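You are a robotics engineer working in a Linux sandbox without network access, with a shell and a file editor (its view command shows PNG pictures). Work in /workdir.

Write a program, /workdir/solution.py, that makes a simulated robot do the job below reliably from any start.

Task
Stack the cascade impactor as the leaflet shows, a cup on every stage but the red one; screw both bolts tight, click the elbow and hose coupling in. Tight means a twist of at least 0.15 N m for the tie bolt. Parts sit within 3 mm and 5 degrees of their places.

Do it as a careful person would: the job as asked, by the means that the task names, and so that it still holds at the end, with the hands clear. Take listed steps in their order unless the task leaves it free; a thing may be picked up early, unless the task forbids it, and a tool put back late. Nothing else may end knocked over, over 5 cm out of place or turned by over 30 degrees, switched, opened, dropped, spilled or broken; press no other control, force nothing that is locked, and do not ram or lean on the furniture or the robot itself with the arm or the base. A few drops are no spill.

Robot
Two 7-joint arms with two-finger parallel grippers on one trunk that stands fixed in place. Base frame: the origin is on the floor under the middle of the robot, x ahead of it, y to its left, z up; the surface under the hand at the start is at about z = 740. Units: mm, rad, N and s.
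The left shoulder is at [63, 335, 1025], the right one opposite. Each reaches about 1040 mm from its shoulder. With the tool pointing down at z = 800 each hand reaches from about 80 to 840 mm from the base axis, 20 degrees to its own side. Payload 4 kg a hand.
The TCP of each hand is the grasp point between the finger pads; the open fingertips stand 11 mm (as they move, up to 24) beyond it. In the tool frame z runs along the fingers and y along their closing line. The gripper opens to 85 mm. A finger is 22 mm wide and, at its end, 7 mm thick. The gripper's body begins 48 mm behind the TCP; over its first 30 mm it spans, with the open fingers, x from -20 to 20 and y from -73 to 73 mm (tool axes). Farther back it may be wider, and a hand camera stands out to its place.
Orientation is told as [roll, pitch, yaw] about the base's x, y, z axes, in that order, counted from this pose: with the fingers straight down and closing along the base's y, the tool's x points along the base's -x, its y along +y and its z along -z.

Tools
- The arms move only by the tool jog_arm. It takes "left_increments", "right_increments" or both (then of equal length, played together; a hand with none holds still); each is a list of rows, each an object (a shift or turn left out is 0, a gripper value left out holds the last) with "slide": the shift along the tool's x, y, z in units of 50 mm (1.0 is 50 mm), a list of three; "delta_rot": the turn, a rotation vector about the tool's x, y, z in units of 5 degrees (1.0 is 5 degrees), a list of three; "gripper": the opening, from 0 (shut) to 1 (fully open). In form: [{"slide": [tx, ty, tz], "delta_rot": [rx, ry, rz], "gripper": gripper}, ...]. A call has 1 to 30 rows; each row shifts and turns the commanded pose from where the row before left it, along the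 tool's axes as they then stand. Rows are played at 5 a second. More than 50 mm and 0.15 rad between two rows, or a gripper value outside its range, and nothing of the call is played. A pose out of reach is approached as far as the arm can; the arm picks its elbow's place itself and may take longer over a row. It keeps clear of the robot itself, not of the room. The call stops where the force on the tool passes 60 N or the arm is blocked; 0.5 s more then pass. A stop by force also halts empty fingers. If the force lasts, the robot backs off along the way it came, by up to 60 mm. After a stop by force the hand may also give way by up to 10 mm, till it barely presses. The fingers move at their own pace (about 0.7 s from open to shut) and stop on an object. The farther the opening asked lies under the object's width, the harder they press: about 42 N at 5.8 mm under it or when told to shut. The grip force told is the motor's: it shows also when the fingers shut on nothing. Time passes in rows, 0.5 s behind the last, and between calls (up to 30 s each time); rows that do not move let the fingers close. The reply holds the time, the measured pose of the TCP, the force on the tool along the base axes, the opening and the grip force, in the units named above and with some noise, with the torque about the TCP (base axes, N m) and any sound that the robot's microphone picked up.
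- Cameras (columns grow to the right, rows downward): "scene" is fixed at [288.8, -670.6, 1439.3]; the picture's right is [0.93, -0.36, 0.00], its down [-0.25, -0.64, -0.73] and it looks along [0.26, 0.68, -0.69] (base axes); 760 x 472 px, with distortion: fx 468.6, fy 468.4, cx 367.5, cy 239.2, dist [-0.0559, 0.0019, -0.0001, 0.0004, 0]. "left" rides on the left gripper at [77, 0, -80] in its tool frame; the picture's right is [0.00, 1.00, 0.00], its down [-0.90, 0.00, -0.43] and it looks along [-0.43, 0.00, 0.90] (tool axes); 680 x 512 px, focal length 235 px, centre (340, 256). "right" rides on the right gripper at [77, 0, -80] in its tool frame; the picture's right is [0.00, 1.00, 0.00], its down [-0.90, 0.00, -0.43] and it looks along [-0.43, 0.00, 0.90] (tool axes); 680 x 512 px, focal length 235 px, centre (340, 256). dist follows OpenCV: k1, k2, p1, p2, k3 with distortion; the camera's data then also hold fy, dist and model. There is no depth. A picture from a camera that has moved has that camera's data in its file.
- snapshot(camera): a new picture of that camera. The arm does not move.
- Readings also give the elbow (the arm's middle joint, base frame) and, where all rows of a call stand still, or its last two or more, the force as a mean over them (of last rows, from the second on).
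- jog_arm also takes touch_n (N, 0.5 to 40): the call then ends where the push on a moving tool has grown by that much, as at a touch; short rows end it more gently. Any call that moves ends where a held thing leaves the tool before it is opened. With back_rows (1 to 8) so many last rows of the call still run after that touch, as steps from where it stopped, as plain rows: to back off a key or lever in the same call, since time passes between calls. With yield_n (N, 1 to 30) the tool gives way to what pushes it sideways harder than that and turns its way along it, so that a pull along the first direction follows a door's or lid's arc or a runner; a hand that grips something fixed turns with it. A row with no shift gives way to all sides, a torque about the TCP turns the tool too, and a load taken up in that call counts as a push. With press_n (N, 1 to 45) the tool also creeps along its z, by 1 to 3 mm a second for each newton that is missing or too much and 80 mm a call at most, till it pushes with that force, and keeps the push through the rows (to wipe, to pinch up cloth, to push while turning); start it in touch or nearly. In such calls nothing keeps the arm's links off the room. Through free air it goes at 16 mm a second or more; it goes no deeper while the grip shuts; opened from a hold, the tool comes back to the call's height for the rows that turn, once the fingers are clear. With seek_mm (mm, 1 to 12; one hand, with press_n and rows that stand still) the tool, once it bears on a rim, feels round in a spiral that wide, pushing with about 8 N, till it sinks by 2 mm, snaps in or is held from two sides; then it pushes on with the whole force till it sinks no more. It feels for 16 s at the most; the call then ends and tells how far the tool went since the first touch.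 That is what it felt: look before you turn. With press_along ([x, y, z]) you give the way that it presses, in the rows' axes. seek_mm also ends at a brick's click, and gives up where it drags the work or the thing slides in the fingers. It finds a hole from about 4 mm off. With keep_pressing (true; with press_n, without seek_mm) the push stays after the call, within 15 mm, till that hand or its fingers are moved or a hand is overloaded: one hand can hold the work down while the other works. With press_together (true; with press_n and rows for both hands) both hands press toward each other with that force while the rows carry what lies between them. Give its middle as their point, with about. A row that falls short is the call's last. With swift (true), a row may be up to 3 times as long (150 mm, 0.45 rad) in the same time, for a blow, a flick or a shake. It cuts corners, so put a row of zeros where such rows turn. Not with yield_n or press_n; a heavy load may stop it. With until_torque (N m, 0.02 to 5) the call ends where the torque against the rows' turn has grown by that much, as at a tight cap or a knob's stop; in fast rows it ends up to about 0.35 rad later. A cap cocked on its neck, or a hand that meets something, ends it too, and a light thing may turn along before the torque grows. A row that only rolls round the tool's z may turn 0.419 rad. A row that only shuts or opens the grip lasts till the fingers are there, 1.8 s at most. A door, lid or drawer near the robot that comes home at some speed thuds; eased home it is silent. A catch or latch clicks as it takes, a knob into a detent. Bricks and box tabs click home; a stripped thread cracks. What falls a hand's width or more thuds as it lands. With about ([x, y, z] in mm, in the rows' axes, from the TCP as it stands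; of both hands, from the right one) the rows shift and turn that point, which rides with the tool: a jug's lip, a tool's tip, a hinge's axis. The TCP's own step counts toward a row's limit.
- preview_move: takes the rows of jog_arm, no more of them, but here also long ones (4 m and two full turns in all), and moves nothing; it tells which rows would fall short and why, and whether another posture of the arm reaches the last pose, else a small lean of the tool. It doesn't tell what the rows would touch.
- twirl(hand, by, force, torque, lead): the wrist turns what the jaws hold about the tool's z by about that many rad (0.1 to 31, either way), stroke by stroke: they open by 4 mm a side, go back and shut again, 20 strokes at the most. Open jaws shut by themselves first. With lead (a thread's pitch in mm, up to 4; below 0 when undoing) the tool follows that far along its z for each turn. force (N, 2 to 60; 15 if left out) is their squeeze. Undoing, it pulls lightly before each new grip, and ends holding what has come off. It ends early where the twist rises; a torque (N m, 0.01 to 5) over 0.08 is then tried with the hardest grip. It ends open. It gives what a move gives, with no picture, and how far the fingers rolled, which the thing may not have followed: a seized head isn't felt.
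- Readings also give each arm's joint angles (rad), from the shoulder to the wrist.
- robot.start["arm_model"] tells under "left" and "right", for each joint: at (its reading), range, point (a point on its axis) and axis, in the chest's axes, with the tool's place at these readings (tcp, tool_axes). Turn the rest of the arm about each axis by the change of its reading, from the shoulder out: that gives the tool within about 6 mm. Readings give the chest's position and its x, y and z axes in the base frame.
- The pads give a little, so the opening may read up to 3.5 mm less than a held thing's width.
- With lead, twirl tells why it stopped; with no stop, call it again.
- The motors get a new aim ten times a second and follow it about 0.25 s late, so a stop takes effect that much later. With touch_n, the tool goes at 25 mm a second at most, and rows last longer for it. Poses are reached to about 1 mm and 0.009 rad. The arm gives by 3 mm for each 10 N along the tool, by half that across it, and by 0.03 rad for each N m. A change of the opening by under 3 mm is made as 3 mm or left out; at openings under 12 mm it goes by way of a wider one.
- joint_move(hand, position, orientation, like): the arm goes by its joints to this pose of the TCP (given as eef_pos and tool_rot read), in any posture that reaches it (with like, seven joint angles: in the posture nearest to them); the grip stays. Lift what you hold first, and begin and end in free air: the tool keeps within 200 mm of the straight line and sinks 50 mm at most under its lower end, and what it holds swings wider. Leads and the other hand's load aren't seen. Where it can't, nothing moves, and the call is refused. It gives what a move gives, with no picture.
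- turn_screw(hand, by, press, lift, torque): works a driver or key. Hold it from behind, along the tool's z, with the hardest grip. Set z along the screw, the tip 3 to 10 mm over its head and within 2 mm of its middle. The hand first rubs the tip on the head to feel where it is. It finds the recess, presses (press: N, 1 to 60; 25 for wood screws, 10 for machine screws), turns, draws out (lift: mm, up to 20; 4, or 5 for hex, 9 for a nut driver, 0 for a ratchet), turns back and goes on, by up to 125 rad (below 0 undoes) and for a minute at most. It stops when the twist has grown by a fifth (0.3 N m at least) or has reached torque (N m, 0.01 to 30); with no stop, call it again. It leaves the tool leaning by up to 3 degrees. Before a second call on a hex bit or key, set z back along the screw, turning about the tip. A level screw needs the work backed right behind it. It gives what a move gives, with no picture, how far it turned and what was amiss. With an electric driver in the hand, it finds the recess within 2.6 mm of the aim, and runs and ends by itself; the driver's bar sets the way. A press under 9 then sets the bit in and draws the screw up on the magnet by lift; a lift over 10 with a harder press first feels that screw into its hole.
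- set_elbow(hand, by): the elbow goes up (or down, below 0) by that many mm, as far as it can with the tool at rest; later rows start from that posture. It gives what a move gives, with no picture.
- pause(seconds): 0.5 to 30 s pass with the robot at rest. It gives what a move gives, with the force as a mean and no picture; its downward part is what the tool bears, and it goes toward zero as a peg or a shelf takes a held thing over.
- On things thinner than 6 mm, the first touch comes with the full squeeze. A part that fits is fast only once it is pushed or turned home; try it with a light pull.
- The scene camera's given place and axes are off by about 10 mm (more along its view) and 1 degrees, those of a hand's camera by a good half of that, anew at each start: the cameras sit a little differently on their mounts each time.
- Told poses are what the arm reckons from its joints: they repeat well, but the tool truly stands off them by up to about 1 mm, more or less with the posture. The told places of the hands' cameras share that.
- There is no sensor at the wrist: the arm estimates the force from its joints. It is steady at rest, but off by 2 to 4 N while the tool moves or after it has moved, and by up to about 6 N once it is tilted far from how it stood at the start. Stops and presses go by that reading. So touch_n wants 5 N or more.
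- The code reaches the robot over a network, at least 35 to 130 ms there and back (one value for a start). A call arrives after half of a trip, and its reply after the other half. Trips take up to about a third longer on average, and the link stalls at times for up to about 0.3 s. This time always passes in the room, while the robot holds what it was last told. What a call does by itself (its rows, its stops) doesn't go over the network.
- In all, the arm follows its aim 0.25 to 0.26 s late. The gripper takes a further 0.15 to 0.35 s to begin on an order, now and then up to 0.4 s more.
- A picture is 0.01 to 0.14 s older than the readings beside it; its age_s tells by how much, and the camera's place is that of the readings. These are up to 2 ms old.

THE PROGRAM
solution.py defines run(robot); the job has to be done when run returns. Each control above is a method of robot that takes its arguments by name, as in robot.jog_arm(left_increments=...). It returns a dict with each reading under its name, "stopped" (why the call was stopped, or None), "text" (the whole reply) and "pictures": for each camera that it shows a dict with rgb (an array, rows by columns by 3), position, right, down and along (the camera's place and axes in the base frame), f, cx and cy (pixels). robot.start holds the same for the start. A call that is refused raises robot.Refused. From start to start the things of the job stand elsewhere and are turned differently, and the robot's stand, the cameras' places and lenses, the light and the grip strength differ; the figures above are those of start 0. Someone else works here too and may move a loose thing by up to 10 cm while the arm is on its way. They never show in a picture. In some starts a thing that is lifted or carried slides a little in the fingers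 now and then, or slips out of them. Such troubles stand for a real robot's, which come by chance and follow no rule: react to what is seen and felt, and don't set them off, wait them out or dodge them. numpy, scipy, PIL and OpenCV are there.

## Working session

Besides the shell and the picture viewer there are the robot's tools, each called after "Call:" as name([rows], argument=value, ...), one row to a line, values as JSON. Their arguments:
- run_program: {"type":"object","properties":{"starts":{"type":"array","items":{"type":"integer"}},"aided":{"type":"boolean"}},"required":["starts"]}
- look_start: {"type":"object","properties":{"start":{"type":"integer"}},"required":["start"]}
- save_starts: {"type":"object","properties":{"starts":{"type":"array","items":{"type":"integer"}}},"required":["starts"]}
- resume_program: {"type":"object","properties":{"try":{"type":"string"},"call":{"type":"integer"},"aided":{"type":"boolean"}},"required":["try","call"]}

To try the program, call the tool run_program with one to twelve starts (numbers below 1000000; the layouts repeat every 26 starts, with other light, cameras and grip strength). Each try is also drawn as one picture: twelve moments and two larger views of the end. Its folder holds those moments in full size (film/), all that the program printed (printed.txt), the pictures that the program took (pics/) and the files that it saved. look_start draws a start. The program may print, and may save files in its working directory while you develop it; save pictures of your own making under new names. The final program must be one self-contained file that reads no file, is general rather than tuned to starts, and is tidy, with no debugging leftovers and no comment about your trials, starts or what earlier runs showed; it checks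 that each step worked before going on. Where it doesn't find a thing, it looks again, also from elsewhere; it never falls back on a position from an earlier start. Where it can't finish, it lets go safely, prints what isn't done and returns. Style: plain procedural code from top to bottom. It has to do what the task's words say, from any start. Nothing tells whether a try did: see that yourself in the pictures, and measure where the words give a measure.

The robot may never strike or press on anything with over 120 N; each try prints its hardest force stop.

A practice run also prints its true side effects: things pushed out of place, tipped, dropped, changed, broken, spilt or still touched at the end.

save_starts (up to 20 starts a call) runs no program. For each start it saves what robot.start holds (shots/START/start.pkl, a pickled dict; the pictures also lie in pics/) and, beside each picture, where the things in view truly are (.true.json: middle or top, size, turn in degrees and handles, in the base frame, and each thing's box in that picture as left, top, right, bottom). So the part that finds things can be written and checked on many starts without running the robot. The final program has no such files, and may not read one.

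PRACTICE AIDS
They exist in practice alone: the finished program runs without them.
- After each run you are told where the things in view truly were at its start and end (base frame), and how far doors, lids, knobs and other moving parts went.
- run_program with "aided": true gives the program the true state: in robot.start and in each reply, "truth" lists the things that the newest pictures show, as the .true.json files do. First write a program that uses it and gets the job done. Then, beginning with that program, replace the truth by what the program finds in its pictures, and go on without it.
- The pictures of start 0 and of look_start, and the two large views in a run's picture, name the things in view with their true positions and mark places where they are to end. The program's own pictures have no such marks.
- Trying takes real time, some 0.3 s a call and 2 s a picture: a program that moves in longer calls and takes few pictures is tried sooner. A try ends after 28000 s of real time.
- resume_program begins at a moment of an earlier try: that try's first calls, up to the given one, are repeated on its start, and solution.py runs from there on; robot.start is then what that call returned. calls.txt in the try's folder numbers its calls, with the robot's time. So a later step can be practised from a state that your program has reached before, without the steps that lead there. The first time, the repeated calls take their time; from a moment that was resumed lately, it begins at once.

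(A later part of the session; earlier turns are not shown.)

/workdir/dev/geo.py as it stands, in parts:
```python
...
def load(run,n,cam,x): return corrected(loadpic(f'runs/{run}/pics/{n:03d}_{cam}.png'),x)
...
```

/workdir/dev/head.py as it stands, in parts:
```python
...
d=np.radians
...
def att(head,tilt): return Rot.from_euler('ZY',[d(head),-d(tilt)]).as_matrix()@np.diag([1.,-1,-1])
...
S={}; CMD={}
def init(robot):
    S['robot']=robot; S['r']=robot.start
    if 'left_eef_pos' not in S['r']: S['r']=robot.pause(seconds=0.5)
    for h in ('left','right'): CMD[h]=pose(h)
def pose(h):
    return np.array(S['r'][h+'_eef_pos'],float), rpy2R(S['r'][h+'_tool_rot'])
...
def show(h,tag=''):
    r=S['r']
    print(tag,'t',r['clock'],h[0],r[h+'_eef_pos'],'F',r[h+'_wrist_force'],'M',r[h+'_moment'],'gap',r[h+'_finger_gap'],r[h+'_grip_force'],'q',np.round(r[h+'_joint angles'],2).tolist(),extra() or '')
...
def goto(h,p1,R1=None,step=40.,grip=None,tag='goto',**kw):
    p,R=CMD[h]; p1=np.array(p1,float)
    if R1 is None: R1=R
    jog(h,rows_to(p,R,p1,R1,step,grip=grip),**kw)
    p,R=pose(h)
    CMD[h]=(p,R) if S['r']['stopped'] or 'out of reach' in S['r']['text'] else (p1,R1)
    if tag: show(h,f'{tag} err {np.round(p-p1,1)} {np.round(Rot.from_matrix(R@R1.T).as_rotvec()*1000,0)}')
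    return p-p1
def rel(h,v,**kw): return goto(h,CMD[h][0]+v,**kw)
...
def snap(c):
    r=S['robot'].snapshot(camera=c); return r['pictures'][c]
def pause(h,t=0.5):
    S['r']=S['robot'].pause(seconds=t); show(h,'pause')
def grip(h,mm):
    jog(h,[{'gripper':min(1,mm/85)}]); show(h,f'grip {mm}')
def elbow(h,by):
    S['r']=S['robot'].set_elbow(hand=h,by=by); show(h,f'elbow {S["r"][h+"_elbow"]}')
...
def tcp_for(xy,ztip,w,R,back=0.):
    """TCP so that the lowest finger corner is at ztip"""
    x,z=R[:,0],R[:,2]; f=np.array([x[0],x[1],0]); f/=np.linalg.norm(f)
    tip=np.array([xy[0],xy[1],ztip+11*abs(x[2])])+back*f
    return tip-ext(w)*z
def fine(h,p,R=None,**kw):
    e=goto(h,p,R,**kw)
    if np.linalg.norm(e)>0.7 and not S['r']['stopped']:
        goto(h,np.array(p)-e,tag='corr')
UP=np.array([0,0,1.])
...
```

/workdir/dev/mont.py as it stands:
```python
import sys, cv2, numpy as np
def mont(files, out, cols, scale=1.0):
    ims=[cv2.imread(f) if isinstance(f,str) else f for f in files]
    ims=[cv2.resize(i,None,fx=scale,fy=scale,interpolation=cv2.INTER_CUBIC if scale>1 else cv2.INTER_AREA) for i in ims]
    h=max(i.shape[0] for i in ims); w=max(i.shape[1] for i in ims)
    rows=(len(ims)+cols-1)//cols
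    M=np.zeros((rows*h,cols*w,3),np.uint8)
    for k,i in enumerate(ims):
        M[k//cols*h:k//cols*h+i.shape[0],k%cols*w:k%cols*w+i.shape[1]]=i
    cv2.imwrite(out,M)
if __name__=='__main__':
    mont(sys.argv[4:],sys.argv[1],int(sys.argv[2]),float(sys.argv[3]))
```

View /workdir/view/a.png

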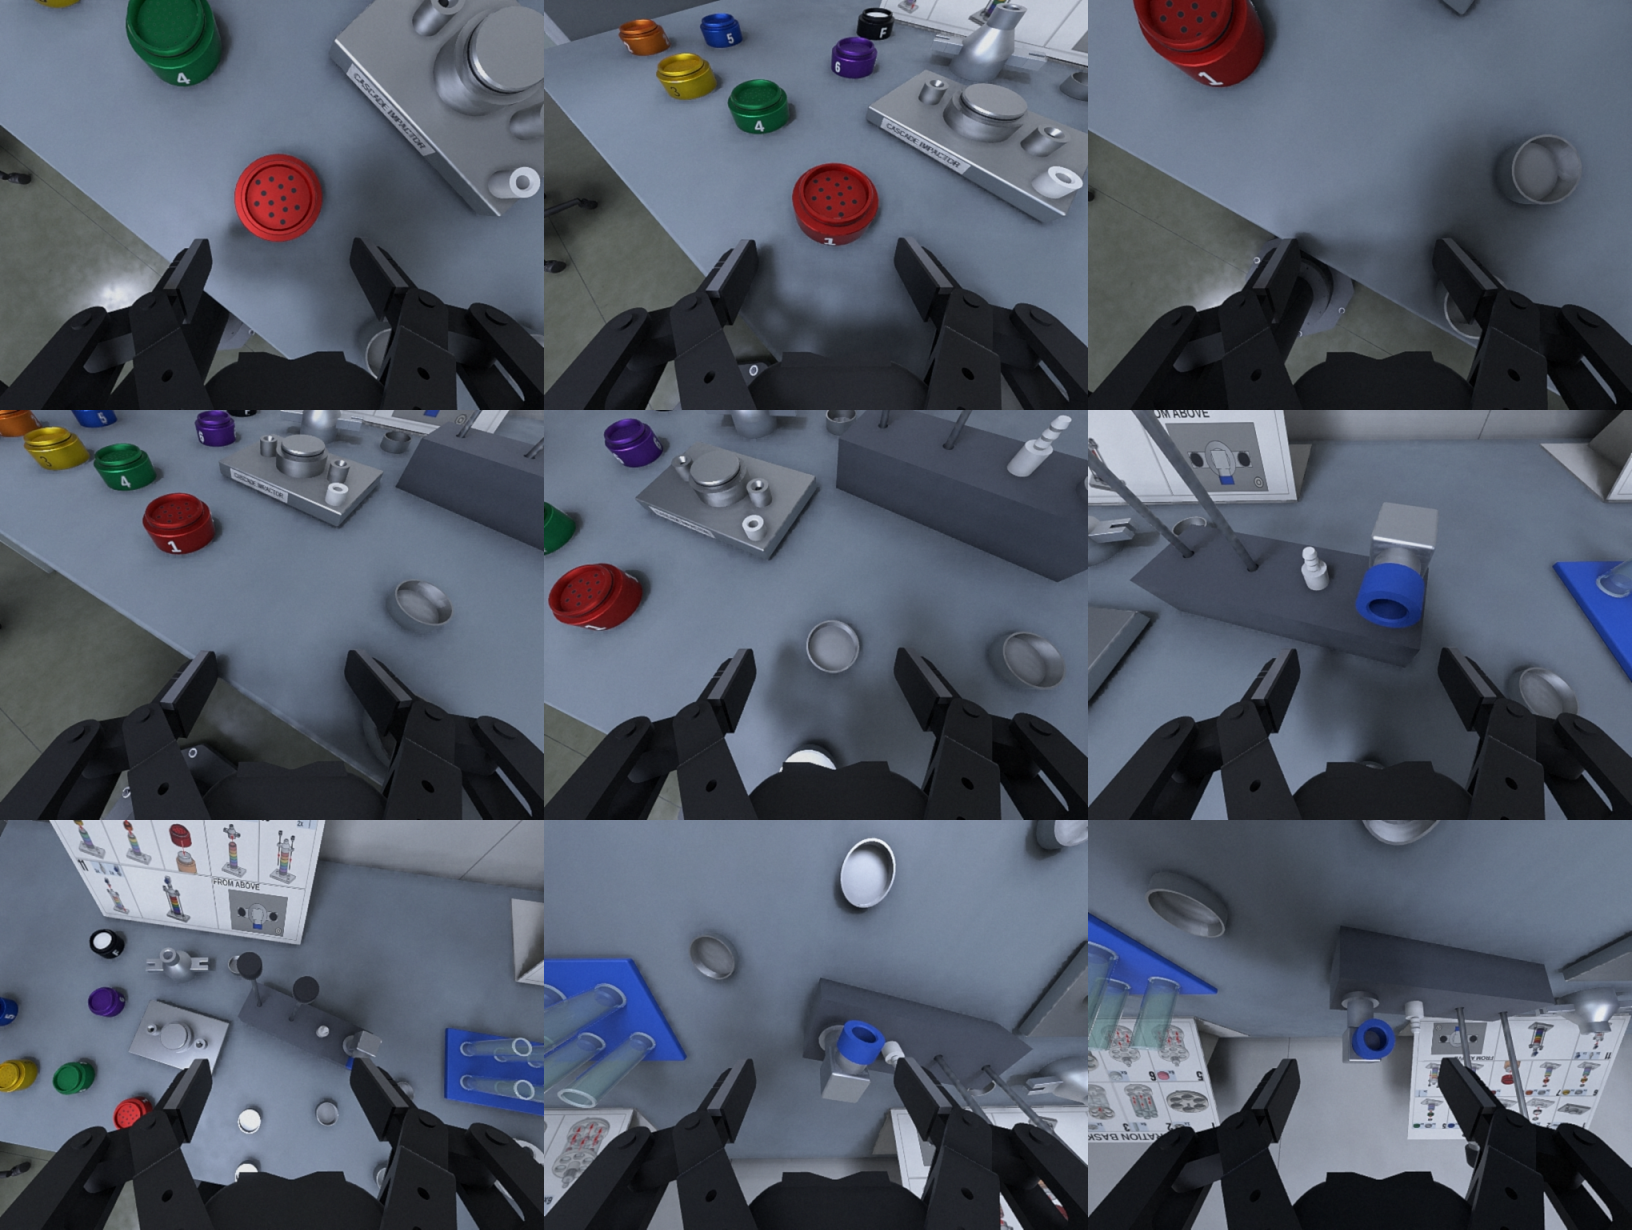

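```bash
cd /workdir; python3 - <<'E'
import pickle
s=pickle.load(open('shots/0/start.pkl','rb'))
print(s.keys())
for h in ('left','right'):
    print(h,{k:v for k,v in s['arm_model'][h].items()})
E
cat dev/head.py > solution.py; cat >> solution.py <<'E'
def tr(key):
    print([(t['name'][:6],t['centre'],t['tilt'],t['yaw']) for t in S['r'].get('truth',[]) if any(k in t['name'] for k in key)])
def run(robot):
    init(robot)
    h='right'; grip(h,40); rel(h,35*UP); R=att(37,6)
    p=tcp_for((650.4,76),944,24,R)
    goto(h,p+30*UP,R); snap(h); fine(h,p+8*UP); rel(h,-8*UP,step=10)
    for i in range(5):
        S['r']=robot.twirl(hand=h,by=31,force=15,lead=1.0,torque=0.3); show(h,'twirl'); print(S['r']['stopped'])
        snap(h); pause(h); tr(['bolt','cone'])
        if 'torque' in (S['r']['text']) or i>=2: break
    CMD[h]=pose(h)
    rel(h,40*UP)
E
```

```text
dict_keys(['stopped', 'text', 'clock', 'left_eef_pos', 'left_tool_rot', 'left_wrist_force', 'left_moment', 'left_finger_gap', 'left_grip_force', 'left_joint angles', 'left_elbow', 'right_eef_pos', 'right_tool_rot', 'right_wrist_force', 'right_moment', 'right_finger_gap', 'right_grip_force', 'right_joint angles', 'right_elbow', 'chest position', 'chest axes', 'pictures', 'arm_model'])
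left {'at': [0.51714, 0.48991, 0.85172, 1.48213, -0.37245, 1.3371, -2.77891], 'range': [[-3.05433, 3.05433], [-2.19911, 2.19911], [-3.05433, 3.05433], [0.03491, 2.53073], [-3.05433, 3.05433], [-2.04204, 2.04204], [-3.05433, 3.05433]], 'point': [[60.0, 330.0, -128.4], [62.7, 334.7, 0.0], [151.9, 291.3, 185.6], [239.5, 236.6, 369.0], [430.8, 302.7, 318.7], [527.3, 339.0, 294.2], [527.5, 338.9, 126.8]], 'axis': [[0.0, 0.0, -1.0], [0.4944, 0.8693, 0.0], [0.4091, -0.2326, 0.8824], [-0.2514, 0.9008, 0.3541], [0.91, 0.3446, -0.2306], [-0.3542, 0.9352, 0.0], [0.0009, 0.0003, -1.0]], 'slides': [False, False, False, False, False, False, False], 'tcp': [527.6, 338.9, -15.3], 'tool_axes': [[-1.0, 0.0007, -0.0009], [0.0007, 1.0, 0.0003], [0.0009, 0.0003, -1.0]]}
right {'at': [0.44017, 0.44279, -0.24539, 1.37916, 0.10804, 1.33273, 2.45271], 'range': [[-3.05433, 3.05433], [-2.19911, 2.19911], [-3.05433, 3.05433], [0.03491, 2.53073], [-3.05433, 3.05433], [-2.04204, 2.04204], [-3.05433, 3.05433]], 'point': [[60.0, -330.0, -128.4], [62.3, -334.9, 0.0], [146.5, -302.2, 190.1], [224.2, -258.8, 380.9], [376.7, -125.2, 332.4], [456.1, -59.7, 307.4], [456.1, -59.6, 139.9]], 'axis': [[0.0, 0.0, 1.0], [-0.4261, 0.9047, 0.0], [-0.3876, -0.1826, -0.9036], [-0.6119, 0.784, 0.1041], [-0.7506, -0.6172, 0.2359], [-0.6352, 0.7723, -0.0006], [-0.0003, 0.0006, 1.0]], 'slides': [False, False, False, False, False, False, False], 'tcp': [456.1, -59.7, -2.1], 'tool_axes': [[-1.0, 0.0006, -0.0003], [0.0006, 1.0, -0.0006], [0.0003, -0.0006, -1.0]]}
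```

Call:
resume_program(try="012_start0", call=371, aided=true)

```text
start 0: the program ran to its end; ended at 847 s after 17 calls; force stops 0; side effects: none; picture: runs/013_start0/film.png
truly, at the start (base frame, mm): black filter stage middle [802.0, 222.0, 753.0], turned -153.0 degrees; collection cup middle [471.0, -368.0, 746.0], turned -164.0 degrees; purple jet stage middle [684.0, 184.0, 753.0], turned -98.0 degrees; collection cup middle [802.0, -50.0, 746.0], turned 172.0 degrees; blue jet stage middle [632.0, 387.0, 753.0], turned 108.0 degrees; collection cup middle [555.0, -257.0, 746.0], turned 165.0 degrees; green jet stage middle [539.0, 198.0, 753.0], turned 76.0 degrees; collection cup middle [612.0, -385.0, 746.0], turned 117.0 degrees; yellow jet stage middle [525.0, 305.0, 753.0], turned 61.0 degrees; collection cup middle [521.0, -127.0, 746.0], turned -109.0 degrees; orange jet stage middle [546.0, 450.0, 753.0], turned -78.0 degrees; collection cup middle [464.0, -51.0, 746.0], turned -79.0 degrees; red jet stage middle [498.0, 75.0, 753.0], turned -58.0 degrees; inlet cone middle [777.0, 61.0, 769.0], turned 101.0 degrees; tie bolt middle [720.0, -111.0, 838.0], turned -105.0 degrees; tie bolt middle [704.0, -168.0, 838.0], turned -105.0 degrees
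truly, at the end (base frame, mm): black filter stage middle [650.0, 30.0, 782.0], turned -172.0 degrees; purple jet stage middle [650.0, 30.0, 802.0], turned -115.0 degrees; blue jet stage middle [651.0, 30.0, 821.0], turned 92.0 degrees; green jet stage middle [651.0, 29.0, 840.0], turned 59.0 degrees; yellow jet stage middle [651.0, 29.0, 859.0], turned 44.0 degrees; orange jet stage middle [650.0, 30.0, 878.0], turned -95.0 degrees; red jet stage middle [650.0, 30.0, 897.0], turned -72.0 degrees; inlet cone middle [650.0, 29.0, 932.0], turned 90.0 degrees; tie bolt middle [650.0, 76.0, 855.0], turned -104.0 degrees; tie bolt middle [650.0, -16.0, 855.0], turned -105.0 degrees; throat elbow middle [664.0, -272.0, 808.0], turned -105.0 degrees; hose coupling middle [689.0, -222.0, 795.0], turned -105.0 degrees; impactor base middle [650.0, 30.0, 758.0], turned -90.0 degrees; leaflet middle [964.0, 45.0, 873.0], turned -89.0 degrees; parts holder middle [697.0, -193.0, 762.0], turned -105.0 degrees
 -0.4 -0.8] [ 0. -0.  2.] t 645.4 r [646.8, 70.8, 1002.7] F [-2.7, 0.1, -0.4] M [0.09, -0.57, 0.1] gap 39.4 0.0 q [0.69, 0.91, 0.08, 0.6, 0.09, 1.43, -0.65] 
goto err [-1.  -0.7 -0.6] [ 3. -4.  4.] t 647.4 r [647.4, 73.8, 998.5] F [-3.8, 1.0, -1.1] M [0.08, -0.45, 0.04] gap 39.4 0.1 q [0.6, 1.17, -0.05, 0.02, 0.05, 1.84, 0.05] 
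goto err [ 0.7 -0.7 -0.6] [-1. -2.  2.] t 649.1 r [649.1, 73.8, 976.5] F [-3.5, 1.5, -0.3] M [-0.01, -0.54, -0.04] gap 39.4 0.0 q [0.6, 1.1, 0.01, 0.26, -0.01, 1.68, 0.05] 
corr err [ 0.3 -1.1 -0.3] [-1. -2.  2.] t 649.9 r [648.0, 74.1, 977.5] F [-2.0, 0.1, -1.0] M [0.24, -0.26, -0.08] gap 39.4 0.1 q [0.6, 1.09, 0.01, 0.26, -0.01, 1.68, 0.05] 
goto err [ 0.7 -1.  -0.6] [-1. -2.  2.] t 650.7 r [648.4, 74.2, 969.2] F [-3.1, 2.0, -0.2] M [-0.05, -0.41, -0.08] gap 39.4 0.0 q [0.6, 1.08, 0.01, 0.32, -0.01, 1.64, 0.05] 
twirl t 715.8 r [648.0, 72.8, 967.6] F [-1.2, 1.4, 1.1] M [-0.05, -0.26, 0.1] gap 36.0 0.1 q [0.64, 1.07, 0.22, 0.35, -0.19, 1.63, -2.71] ['fingers rolled: 15.359', 'strokes: 6']
None
pause t 717.0 r [648.0, 72.8, 967.6] F [-1.1, 1.4, 1.0] M [-0.04, -0.26, 0.1] gap 36.0 0.0 q [0.64, 1.07, 0.22, 0.35, -0.19, 1.63, -2.71] 
[('inlet ', [650.0, 29.0, 932.0], 0, 90.0), ('tie bo', [650.0, 76.0, 859.0], 0, 101.0), ('tie bo', [650.0, -16.0, 855.0], 0, -105.0)]
twirl t 777.6 r [648.0, 73.9, 967.2] F [-1.7, 1.6, -1.1] M [-0.07, -0.4, 0.09] gap 36.0 0.1 q [0.64, 1.06, 0.2, 0.37, -0.17, 1.6, -2.7] ['fingers rolled: 12.566', 'strokes: 5']
None
pause t 778.9 r [648.0, 73.9, 967.3] F [-1.7, 1.5, -1.1] M [-0.06, -0.4, 0.09] gap 36.0 0.1 q [0.64, 1.06, 0.2, 0.37, -0.17, 1.6, -2.7] 
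[('inlet ', [650.0, 29.0, 932.0], 0, 90.0), ('tie bo', [650.0, 76.0, 857.0], 0, 102.0), ('tie bo', [650.0, -16.0, 855.0], 0, -105.0)]
twirl t 843.1 r [648.1, 74.0, 965.3] F [-2.7, 0.7, -0.1] M [0.06, -0.48, 0.04] gap 36.0 0.1 q [0.6, 1.09, -0.05, 0.31, 0.07, 1.64, -0.1] ['fingers rolled: 9.652', 'strokes: 6', 'stopped: the twist at the wrist rose to the torque asked for']
the twist at the wrist rose to the torque asked for
pause t 844.4 r [648.1, 74.0, 965.5] F [-2.6, 0.8, -0.1] M [0.06, -0.46, 0.06] gap 36.0 0.1 q [0.6, 1.09, -0.05, 0.31, 0.07, 1.64, -0.1] 
[('inlet ', [650.0, 29.0, 932.0], 0, 90.0), ('tie bo', [650.0, 76.0, 855.0], 0, -104.0), ('tie bo', [650.0, -16.0, 855.0], 0, -105.0)]
goto err [-1.6 -1.7 -0.9] [  6. -11.  -6.] t 847.0 r [646.5, 72.3, 1004.6] F [0.2, 0.2, 0.3] M [0.21, -0.14, 0.1] gap 36.0 0.0 q [0.6, 1.17, -0.67, 0.04, 0.68, 1.83, -0.12]
```

```bash
cd /workdir; tail -2 runs/013_start0/calls.txt; cat dev/head.py > solution.py; cat >> solution.py <<'E'
def tr(key):
    print([(t['name'][:6],t['centre'],t['tilt'],t['yaw']) for t in S['r'].get('truth',[]) if any(k in t['name'] for k in key)])
def press(h,n,k=8,**kw):
    R=pose(h)[1]
    S['r']=S['robot'].jog_arm(**{h+'_increments':[{}]*k},press_n=n,press_along=(R.T@-UP).tolist(),**kw); show(h,f'press {n}'); print(S['r']['stopped']); CMD[h]=pose(h)
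def run(robot):
    init(robot)
    h='right'; R=att(-15,15)
    goto(h,(600,-30,1020),att(10,15)); goto(h,(620,-250,1000),R); elbow(h,150)
    p=tcp_for((676.5,-276),820,27,R,back=3)
    goto(h,p+60*UP-[50,-13,0],R,grip=50); snap(h); goto(h,p+40*UP); snap(h); fine(h,p+10*UP); rel(h,-10*UP,step=10); grip(h,0)
    off=pose(h)[0]-[676.5,-276,773]; print('off',off)
    rel(h,30*UP,step=10); snap(h); pause(h); tr(['elbow'])
    off=Rot.from_euler('z',d(15)).apply(off); R=att(0,15)
    goto(h,off+[620,-200,990]); goto(h,off+[600,29.5,985],R); snap(h); 
    fine(h,off+[650.3,29.3,970]); snap(h); pause(h); tr(['elbow','cone'])
    rel(h,-24*UP,step=3,touch_n=6,tag='touch'); print('tip',pose(h)[0]-off); snap(h); pause(h); tr(['elbow','cone'])
    for n in (10,20,35):
        press(h,n); pause(h); print('tip',pose(h)[0]-off); snap(h); tr(['elbow','cone'])
    rel(h,3*UP,step=1); pause(h); rel(h,2*UP,step=1); pause(h); snap(h); tr(['elbow','cone'])
    grip(h,50); rel(h,40*UP); snap(h); tr(['elbow','cone'])
E
```

```text
387 844.4 s pause
388 847.0 s jog_arm
```

Call:
resume_program(try="013_start0", call=388, aided=true)

```text
start 0: the program ran to its end; ended at 890 s after 41 calls; force stops 0; side effects: none; picture: runs/014_start0/film.png
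truly, at the start (base frame, mm): black filter stage middle [802.0, 222.0, 753.0], turned -153.0 degrees; collection cup middle [471.0, -368.0, 746.0], turned -164.0 degrees; purple jet stage middle [684.0, 184.0, 753.0], turned -98.0 degrees; collection cup middle [802.0, -50.0, 746.0], turned 172.0 degrees; blue jet stage middle [632.0, 387.0, 753.0], turned 108.0 degrees; collection cup middle [555.0, -257.0, 746.0], turned 165.0 degrees; green jet stage middle [539.0, 198.0, 753.0], turned 76.0 degrees; collection cup middle [612.0, -385.0, 746.0], turned 117.0 degrees; yellow jet stage middle [525.0, 305.0, 753.0], turned 61.0 degrees; collection cup middle [521.0, -127.0, 746.0], turned -109.0 degrees; orange jet stage middle [546.0, 450.0, 753.0], turned -78.0 degrees; collection cup middle [464.0, -51.0, 746.0], turned -79.0 degrees; red jet stage middle [498.0, 75.0, 753.0], turned -58.0 degrees; inlet cone middle [777.0, 61.0, 769.0], turned 101.0 degrees; tie bolt middle [720.0, -111.0, 838.0], turned -105.0 degrees; tie bolt middle [704.0, -168.0, 838.0], turned -105.0 degrees
truly, at the end (base frame, mm): black filter stage middle [650.0, 30.0, 782.0], turned -172.0 degrees; purple jet stage middle [651.0, 30.0, 802.0], turned -115.0 degrees; blue jet stage middle [651.0, 30.0, 821.0], turned 92.0 degrees; green jet stage middle [651.0, 30.0, 840.0], turned 59.0 degrees; yellow jet stage middle [651.0, 30.0, 859.0], turned 44.0 degrees; orange jet stage middle [651.0, 30.0, 878.0], turned -95.0 degrees; red jet stage middle [650.0, 30.0, 897.0], turned -73.0 degrees; inlet cone middle [650.0, 30.0, 932.0], turned 90.0 degrees; tie bolt middle [650.0, 76.0, 855.0], turned -104.0 degrees; tie bolt middle [650.0, -16.0, 855.0], turned -105.0 degrees;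 throat elbow middle [638.0, 30.0, 984.0], turned -90.0 degrees; hose coupling middle [689.0, -222.0, 795.0], turned -105.0 degrees; impactor base middle [650.0, 30.0, 758.0], turned -90.0 degrees; parts holder middle [697.0, -193.0, 762.0], turned -105.0 degrees; leaflet middle [964.0, 45.0, 873.0], turned -89.0 degrees
0.0, 29.0, 932.0], 0, 90.0), ('throat', [636.0, 29.0, 996.0], 0, -90.0)]
press 10 t 875.0 r [646.6, 28.3, 1033.7] F [-3.1, -0.4, 9.4] M [-0.03, 0.02, 0.14] gap 27.9 42.0 q [0.47, 0.87, -0.49, 0.66, 0.54, 1.48, -0.76] 
None
pause t 876.1 r [646.6, 28.4, 1033.7] F [-3.0, -0.4, 9.4] M [-0.04, 0.03, 0.14] gap 27.9 42.0 q [0.47, 0.87, -0.49, 0.66, 0.54, 1.48, -0.76] 
tip [649.16317096  28.87974435 961.2       ]
[('inlet ', [650.0, 29.0, 932.0], 0, 90.0), ('throat', [636.0, 29.0, 996.0], 1, -90.0)]
press 20 t 878.4 r [646.6, 28.4, 1033.6] F [-4.3, -0.5, 18.2] M [-0.12, -0.01, 0.13] gap 27.9 41.7 q [0.46, 0.86, -0.49, 0.68, 0.54, 1.47, -0.76] 
None
pause t 879.5 r [648.6, 28.6, 1021.1] F [-0.3, -0.5, 4.6] M [0.15, -0.38, 0.19] gap 27.9 41.5 q [0.46, 0.86, -0.48, 0.71, 0.55, 1.44, -0.78] ['heard: snap']
tip [651.16317096  29.07974435 948.6       ]
[('inlet ', [649.0, 29.0, 932.0], 0, 90.0), ('throat', [638.0, 29.0, 984.0], 0, -90.0)]
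press 35 t 881.9 r [648.5, 29.0, 1020.5] F [-3.5, -2.0, 34.5] M [-0.12, -0.29, 0.24] gap 27.9 41.5 q [0.46, 0.84, -0.48, 0.76, 0.55, 1.39, -0.8] 
None
pause t 883.0 r [648.6, 29.0, 1020.5] F [-3.5, -1.9, 34.3] M [-0.12, -0.3, 0.23] gap 27.9 41.5 q [0.46, 0.84, -0.48, 0.76, 0.55, 1.39, -0.8] 
tip [651.16317096  29.47974435 948.        ]
[('inlet ', [650.0, 30.0, 932.0], 0, 90.0), ('throat', [638.0, 30.0, 984.0], 0, -90.0)]
goto err [ 0.2  0.1 -3. ] [ 0.  1. -2.] t 884.3 r [648.7, 29.1, 1020.5] F [-3.1, -1.8, 31.0] M [-0.06, -0.38, 0.22] gap 27.9 41.6 q [0.46, 0.84, -0.48, 0.76, 0.55, 1.39, -0.8] 
pause t 885.4 r [648.7, 29.2, 1020.5] F [-3.1, -1.6, 30.9] M [-0.07, -0.39, 0.21] gap 27.9 41.5 q [0.46, 0.84, -0.48, 0.76, 0.55, 1.39, -0.8] 
goto err [ 0.3  0.3 -5. ] [0. 0. 0.] t 886.4 r [648.8, 29.3, 1020.5] F [-2.9, -1.5, 28.7] M [-0.05, -0.45, 0.21] gap 27.9 41.5 q [0.46, 0.84, -0.48, 0.75, 0.55, 1.4, -0.8] 
pause t 887.5 r [648.9, 29.3, 1020.5] F [-2.8, -1.5, 28.7] M [-0.04, -0.45, 0.22] gap 27.9 42.1 q [0.46, 0.84, -0.48, 0.75, 0.55, 1.4, -0.8] 
[('inlet ', [650.0, 30.0, 932.0], 0, 90.0), ('throat', [639.0, 30.0, 984.0], 0, -90.0)]
grip 50 t 889.2 r [649.5, 29.5, 1019.8] F [-2.9, -1.9, 0.3] M [0.41, -0.59, 0.29] gap 50.0 0.1 q [0.46, 0.84, -0.47, 0.76, 0.55, 1.39, -0.8] 
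goto err [ -0.2  -0.5 -29.2] [-12.  30.   4.] t 890.1 r [648.3, 28.5, 1036.3] F [-2.0, -0.5, -0.7] M [0.27, -0.35, -0.08] gap 50.0 0.1 q [0.5, 0.86, -0.4, 0.64, 0.48, 1.49, -0.73] 
[('inlet ', [650.0, 30.0, 932.0], 0, 90.0), ('throat', [638.0, 30.0, 984.0], 0, -90.0)]
```

```bash
cd /workdir; cut -c1-230 runs/014_start0/printed.txt | head -24; tail -1 runs/014_start0/calls.txt; python3 dev/mont.py view/a.png 3 0.8 $(ls runs/014_start0/pics/*right.png | head -9)
```

```text
goto err [2.1 3.  1.7] [-6.  8.  1.] t 849.6 r [602.1, -27.0, 1021.7] F [-1.0, -0.1, -1.3] M [0.19, -0.31, 0.05] gap 36.0 0.1 q [0.23, 0.7, -0.69, 1.11, 0.59, 1.27, -0.7] 
goto err [2.1 1.8 3.2] [-5.  7.  1.] t 851.6 r [622.1, -248.2, 1003.2] F [-1.5, 0.0, 0.6] M [0.15, -0.37, 0.04] gap 36.0 0.0 q [-0.14, 0.56, -0.59, 1.37, 0.5, 1.12, -0.78] 
elbow [273.1, -354.1, 1387.1] t 852.8 r [621.9, -247.5, 1002.8] F [-1.5, -0.2, 0.3] M [0.12, -0.41, 0.0] gap 36.0 0.1 q [-0.08, 0.54, -0.49, 1.37, 0.44, 1.1, -0.74] ['right hand out of reach, approached as far as the arm can: row 
goto err [2.2 0.5 3.3] [-7.  7.  3.] t 854.7 r [625.6, -261.7, 909.3] F [-2.5, 0.1, 0.1] M [0.19, -0.41, 0.22] gap 50.0 0.1 q [-0.08, 0.63, -0.42, 1.53, 0.5, 0.86, -0.8] 
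goto err [1.5 1.2 2.8] [-6. 11.  5.] t 855.9 r [674.9, -274.0, 888.8] F [-2.2, 0.7, -0.3] M [0.05, -0.39, 0.14] gap 50.0 0.1 q [-0.08, 0.75, -0.4, 1.37, 0.51, 0.89, -0.74] 
goto err [1.1 1.8 3.6] [-7.  9.  5.] t 857.0 r [674.5, -273.4, 859.6] F [-1.9, 0.7, 0.6] M [0.11, -0.39, 0.16] gap 50.0 0.0 q [-0.07, 0.78, -0.38, 1.41, 0.53, 0.82, -0.77] 
corr err [1.6 0.8 3.4] [-7.  7.  3.] t 857.8 r [673.9, -276.1, 855.7] F [-2.4, -0.6, 1.4] M [0.37, -0.34, 0.27] gap 50.0 0.1 q [-0.07, 0.78, -0.37, 1.42, 0.53, 0.81, -0.77] 
goto err [1.5 1.2 3.2] [-7.  7.  5.] t 858.6 r [673.8, -275.7, 845.5] F [-1.7, 0.8, 0.2] M [0.04, -0.41, 0.26] gap 50.0 0.0 q [-0.06, 0.8, -0.36, 1.43, 0.54, 0.78, -0.78] 
grip 0 t 860.5 r [673.9, -275.8, 845.5] F [-1.3, 1.5, 1.4] M [0.09, -0.38, 0.22] gap 27.9 41.7 q [-0.07, 0.8, -0.36, 1.43, 0.54, 0.78, -0.78] 
off [-2.6  0.2 72.5]
goto err [1.6 0.9 3.5] [-7.  9.  3.] t 861.7 r [673.9, -276.0, 875.8] F [-2.5, -1.2, -0.4] M [0.31, -0.54, -0.09] gap 27.9 42.3 q [-0.07, 0.76, -0.38, 1.4, 0.51, 0.85, -0.74] 
pause t 863.0 r [673.9, -275.7, 875.3] F [-2.6, -1.2, -0.4] M [0.32, -0.55, -0.08] gap 27.9 41.9 q [-0.07, 0.76, -0.38, 1.4, 0.51, 0.85, -0.74] 
[('throat', [664.0, -273.0, 838.0], 0, -104.0)]
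goto err [2.4 1.5 3.7] [-7.  9.  5.] t 864.8 r [619.8, -199.0, 1066.2] F [-1.7, 0.7, -0.9] M [0.03, -0.32, 0.08] gap 27.9 41.5 q [0.05, 0.52, -0.46, 1.18, 0.4, 1.31, -0.76] 
goto err [2.4 1.6 2.2] [-7. 11.  2.] t 866.6 r [599.8, 30.6, 1059.7] F [-0.6, -1.1, -0.8] M [0.21, -0.3, -0.05] gap 27.9 42.1 q [0.49, 0.75, -0.47, 0.8, 0.5, 1.48, -0.82] 
goto err [2.3 1.8 2.3] [-5. 11.  2.] t 867.7 r [650.0, 30.6, 1044.8] F [-2.2, -0.1, 0.8] M [0.03, -0.46, 0.14] gap 27.9 41.7 q [0.5, 0.88, -0.44, 0.57, 0.52, 1.54, -0.72] 
corr err [1.7 1.3 2.8] [-5. 11.  2.] t 868.5 r [647.2, 28.3, 1043.0] F [-1.7, -1.4, -1.1] M [0.3, -0.28, 0.08] gap 27.9 42.0 q [0.49, 0.87, -0.45, 0.61, 0.51, 1.52, -0.73] 
pause t 869.7 r [647.3, 28.5, 1042.6] F [-2.7, -1.2, -0.7] M [0.28, -0.41, 0.09] gap 27.9 41.7 q [0.49, 0.87, -0.45, 0.61, 0.51, 1.52, -0.73] 
[('inlet ', [650.0, 29.0, 932.0], 0, 90.0), ('throat', [636.0, 29.0, 1005.0], 0, -90.0)]
touch err [ 1.   1.3 17.5] [-4.  9.  1.] t 871.6 r [646.5, 28.3, 1033.7] F [-0.9, 0.3, -0.3] M [-0.04, -0.16, 0.15] gap 27.9 42.3 q [0.47, 0.87, -0.49, 0.66, 0.55, 1.49, -0.76] ["stopped in row 6 (right hand): the force on the too
tip [649.06317096  28.77974435 961.2       ]
pause t 872.8 r [646.5, 28.4, 1033.7] F [-0.9, 0.1, -0.3] M [-0.04, -0.18, 0.16] gap 27.9 41.1 q [0.47, 0.87, -0.49, 0.65, 0.55, 1.49, -0.76] 
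[('inlet ', [650.0, 29.0, 932.0], 0, 90.0), ('throat', [636.0, 29.0, 996.0], 0, -90.0)]
press 10 t 875.0 r [646.6, 28.3, 1033.7] F [-3.1, -0.4, 9.4] M [-0.03, 0.02, 0.14] gap 27.9 42.0 q [0.47, 0.87, -0.49, 0.66, 0.54, 1.48, -0.76] 
429 890.2 s snapshot
```

View /workdir/view/a.png

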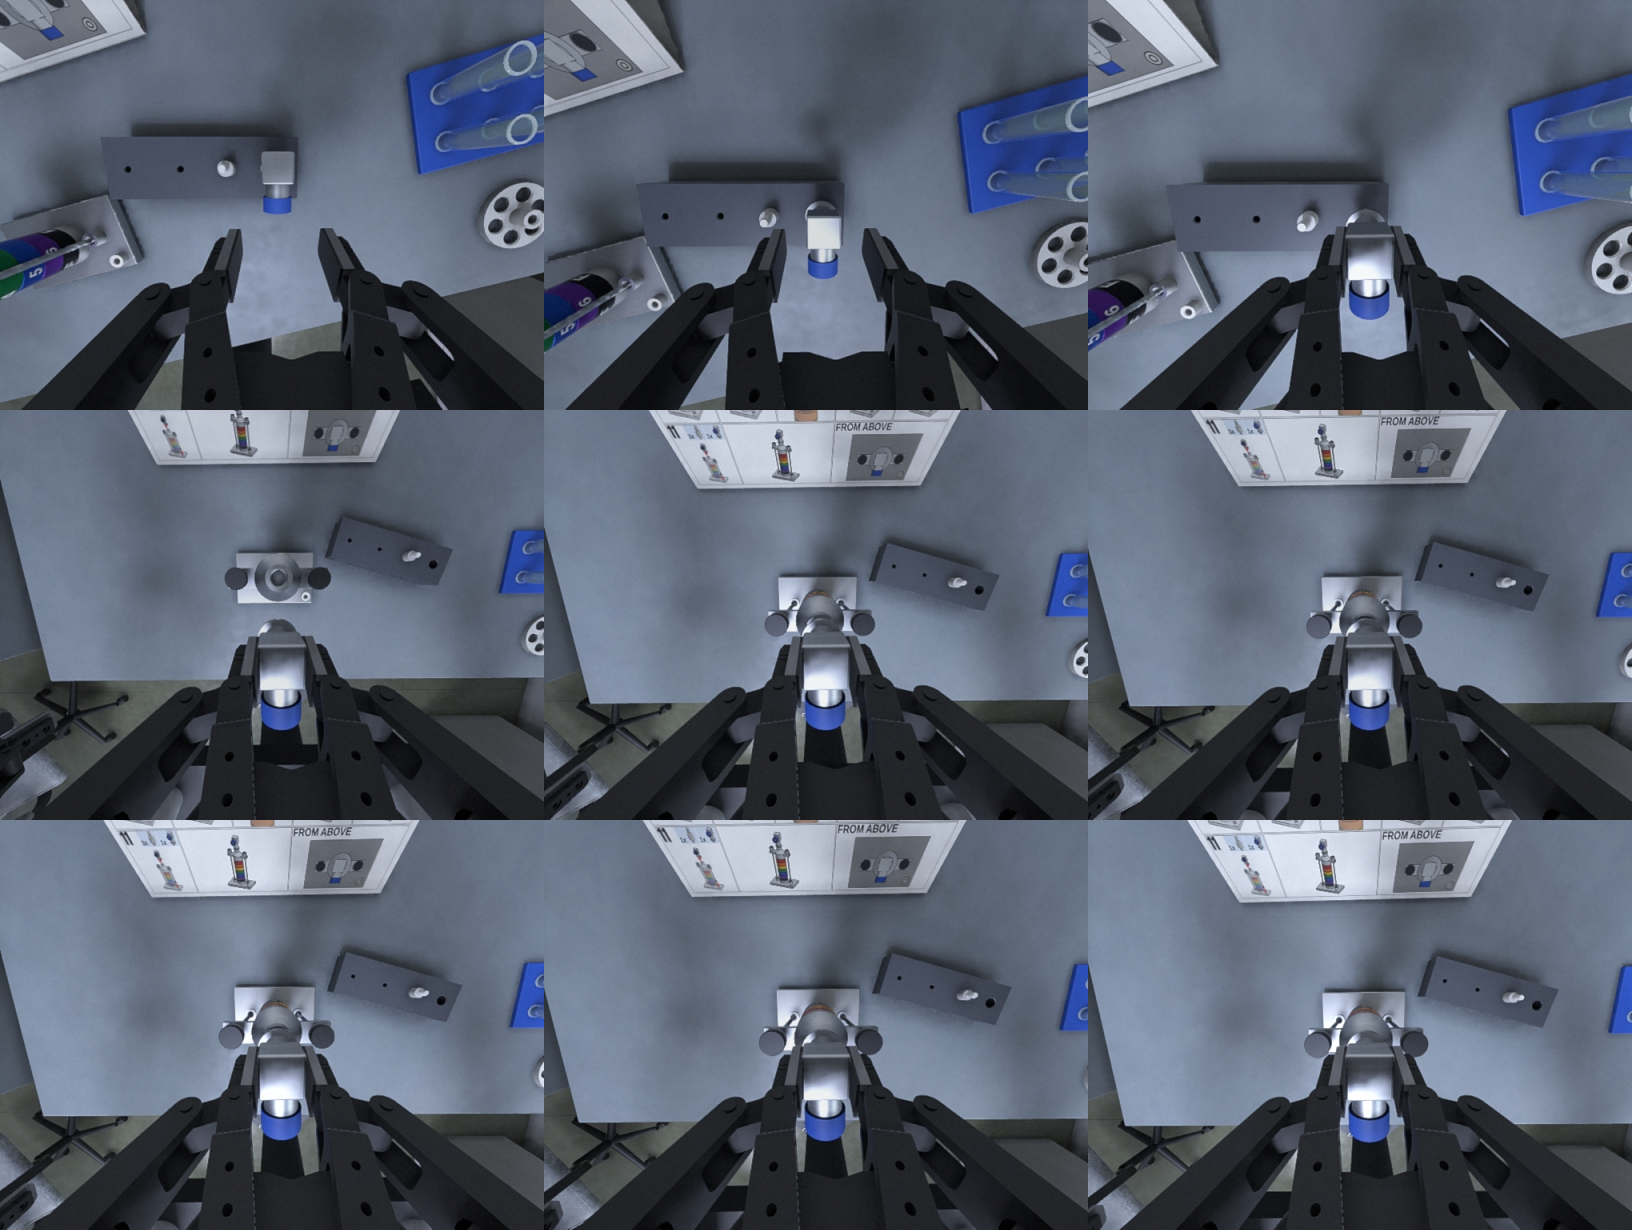

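```bash
cd /workdir
cat dev/head.py > solution.py; cat >> solution.py <<'E'
def tr(key):
    print([(t['name'][:6],t['centre'],t['tilt'],t['yaw']) for t in S['r'].get('truth',[]) if any(k in t['name'] for k in key)])
def press(h,n,k=8,**kw):
    R=pose(h)[1]
    S['r']=S['robot'].jog_arm(**{h+'_increments':[{}]*k},press_n=n,press_along=(R.T@-UP).tolist(),**kw); show(h,f'press {n}'); print(S['r']['stopped']); CMD[h]=pose(h)
def run(robot):
    init(robot)
    h='right'; rel(h,40*UP); CMD[h]=pose(h); R=att(-90,-18)
    goto(h,(600,-150,1070),att(0,10)); CMD[h]=pose(h); goto(h,(660,-250,950),R); CMD[h]=pose(h)
    p=tcp_for((689.5,-222),789,16,R,back=0)
    goto(h,p+60*UP+[0,40,0],R,grip=40); snap(h); goto(h,p+40*UP); snap(h); fine(h,p+10*UP); rel(h,-10*UP,step=10); grip(h,0)
    off=pose(h)[0]-[689.5,-222,775]; print('off',off)
    rel(h,30*UP,step=10); snap(h); pause(h); tr(['hose'])
    goto(h,off+[613.5,-120,805]); snap(h); goto(h,off+[613.5,-70,790],R); snap(h); 
    fine(h,off+[613.5,-34.3,778]); snap(h); pause(h); tr(['hose','cone'])
    rel(h,-24*UP,step=3,touch_n=6,tag='touch'); print('tip',pose(h)[0]-off); snap(h); pause(h); tr(['hose','cone'])
    for n in (10,17,25):
        press(h,n,12); pause(h); print('tip',pose(h)[0]-off); snap(h); tr(['hose','cone'])
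    press(h,1,12); pause(h)
    rel(h,3*UP,step=1); pause(h); rel(h,3*UP,step=1); pause(h); snap(h); tr(['hose','cone'])
    rel(h,-4*UP); grip(h,30); rel(h,[0,-40,30]); snap(h); tr(['hose','cone'])
E
```

```text
(no output)
```

Call:
resume_program(try="014_start0", call=429, aided=true)

```text
start 0: the program ran to its end; ended at 940 s after 44 calls; force stops 0; side effects: none; picture: runs/015_start0/film.png
truly, at the start (base frame, mm): black filter stage middle [802.0, 222.0, 753.0], turned -153.0 degrees; collection cup middle [471.0, -368.0, 746.0], turned -164.0 degrees; purple jet stage middle [684.0, 184.0, 753.0], turned -98.0 degrees; collection cup middle [802.0, -50.0, 746.0], turned 172.0 degrees; blue jet stage middle [632.0, 387.0, 753.0], turned 108.0 degrees; collection cup middle [555.0, -257.0, 746.0], turned 165.0 degrees; green jet stage middle [539.0, 198.0, 753.0], turned 76.0 degrees; collection cup middle [612.0, -385.0, 746.0], turned 117.0 degrees; yellow jet stage middle [525.0, 305.0, 753.0], turned 61.0 degrees; collection cup middle [521.0, -127.0, 746.0], turned -109.0 degrees; orange jet stage middle [546.0, 450.0, 753.0], turned -78.0 degrees; collection cup middle [464.0, -51.0, 746.0], turned -79.0 degrees; red jet stage middle [498.0, 75.0, 753.0], turned -58.0 degrees; inlet cone middle [777.0, 61.0, 769.0], turned 101.0 degrees; tie bolt middle [720.0, -111.0, 838.0], turned -105.0 degrees; tie bolt middle [704.0, -168.0, 838.0], turned -105.0 degrees
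truly, at the end (base frame, mm): black filter stage middle [650.0, 30.0, 782.0], turned -172.0 degrees; purple jet stage middle [651.0, 30.0, 802.0], turned -115.0 degrees; blue jet stage middle [651.0, 30.0, 821.0], turned 92.0 degrees; green jet stage middle [651.0, 30.0, 840.0], turned 59.0 degrees; yellow jet stage middle [651.0, 30.0, 859.0], turned 44.0 degrees; orange jet stage middle [651.0, 30.0, 878.0], turned -95.0 degrees; red jet stage middle [650.0, 30.0, 897.0], turned -73.0 degrees; inlet cone middle [650.0, 30.0, 932.0], turned 90.0 degrees; tie bolt middle [650.0, 76.0, 855.0], turned -104.0 degrees; tie bolt middle [650.0, -16.0, 855.0], turned -105.0 degrees; throat elbow middle [638.0, 30.0, 984.0], turned -90.0 degrees; hose coupling middle [613.0, -34.0, 777.0], turned -105.0 degrees; impactor base middle [650.0, 30.0, 758.0], turned -90.0 degrees; parts holder middle [697.0, -193.0, 762.0], turned -105.0 degrees; leaflet middle [964.0, 45.0, 873.0], turned -89.0 degrees; basket tube middle [650.0, -500.0, 787.0], turned -90.0 degrees
932.0], 0, 90.0), ('hose c', [613.0, -34.0, 782.0], 2, -105.0)]
press 17 t 921.9 r [612.9, -41.4, 797.3] F [-8.1, -4.3, 16.8] M [-0.08, -0.12, 0.24] gap 16.3 42.0 q [0.23, 0.94, -0.21, 1.29, -0.18, 0.83, -1.8] ['heard: snap']
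None
pause t 923.0 r [612.9, -41.4, 797.3] F [-8.0, -4.2, 16.8] M [-0.1, -0.12, 0.22] gap 16.3 41.8 q [0.23, 0.94, -0.21, 1.29, -0.18, 0.83, -1.8] 
tip [613.2 -34.1 757.1]
[('inlet ', [650.0, 30.0, 932.0], 0, 90.0), ('hose c', [613.0, -34.0, 777.0], 2, -105.0)]
press 25 t 926.1 r [613.0, -41.5, 797.2] F [-10.8, -6.2, 24.3] M [-0.05, -0.03, 0.25] gap 16.3 41.6 q [0.22, 0.94, -0.21, 1.29, -0.18, 0.83, -1.79] 
None
pause t 927.2 r [613.0, -41.5, 797.1] F [-10.7, -6.1, 24.3] M [-0.05, -0.01, 0.25] gap 16.3 41.9 q [0.22, 0.94, -0.21, 1.29, -0.18, 0.83, -1.79] 
tip [613.3 -34.2 756.9]
[('inlet ', [650.0, 30.0, 932.0], 0, 90.0), ('hose c', [613.0, -34.0, 777.0], 2, -105.0)]
press 1 t 930.4 r [613.0, -41.3, 797.3] F [-1.9, -0.7, 0.7] M [-0.1, -0.34, 0.17] gap 16.3 41.5 q [0.23, 0.93, -0.2, 1.29, -0.18, 0.83, -1.8] 
None
pause t 931.5 r [613.0, -41.3, 797.3] F [-1.9, -0.7, 0.7] M [-0.11, -0.34, 0.18] gap 16.3 41.9 q [0.23, 0.93, -0.2, 1.29, -0.18, 0.83, -1.8] 
goto err [-0.1  0.1 -2.9] [-2. -0.  0.] t 932.7 r [612.9, -41.2, 797.4] F [-0.5, -0.2, -2.7] M [-0.11, -0.37, 0.16] gap 16.3 41.5 q [0.24, 0.93, -0.2, 1.29, -0.18, 0.83, -1.8] 
pause t 933.8 r [612.9, -41.2, 797.4] F [-0.5, -0.2, -2.6] M [-0.12, -0.39, 0.17] gap 16.3 41.8 q [0.24, 0.93, -0.2, 1.29, -0.18, 0.83, -1.8] 
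goto err [-0.2  0.1 -5.8] [-2. -1. -0.] t 935.0 r [612.8, -41.2, 797.5] F [1.9, 1.9, -7.8] M [-0.1, -0.48, 0.16] gap 16.3 41.8 q [0.24, 0.93, -0.2, 1.29, -0.18, 0.83, -1.8] 
pause t 936.1 r [612.8, -41.2, 797.5] F [1.8, 2.0, -7.8] M [-0.1, -0.46, 0.14] gap 16.3 41.6 q [0.24, 0.93, -0.2, 1.29, -0.18, 0.83, -1.8] 
[('inlet ', [650.0, 30.0, 932.0], 0, 90.0), ('hose c', [613.0, -34.0, 777.0], 2, -105.0)]
goto err [-0.1  0.1 -1.7] [-2. -1. -0.] t 937.1 r [612.9, -41.2, 797.6] F [-0.5, -0.2, -2.9] M [-0.15, -0.39, 0.16] gap 16.3 42.0 q [0.24, 0.93, -0.2, 1.29, -0.18, 0.83, -1.8] 
grip 30 t 938.3 r [612.4, -40.3, 797.6] F [-1.1, 2.1, -1.2] M [-0.08, -0.19, 0.15] gap 29.9 0.1 q [0.24, 0.93, -0.2, 1.29, -0.18, 0.83, -1.8] 
goto err [-0.2  0.1 -0.6] [3. 0. 5.] t 939.4 r [612.8, -81.2, 828.7] F [-0.6, -0.5, -0.9] M [0.25, -0.15, 0.06] gap 30.3 0.1 q [0.16, 0.86, -0.21, 1.32, -0.18, 0.88, -1.74] 
[('inlet ', [650.0, 30.0, 932.0], 0, 90.0), ('hose c', [613.0, -34.0, 777.0], 2, -105.0)]
```

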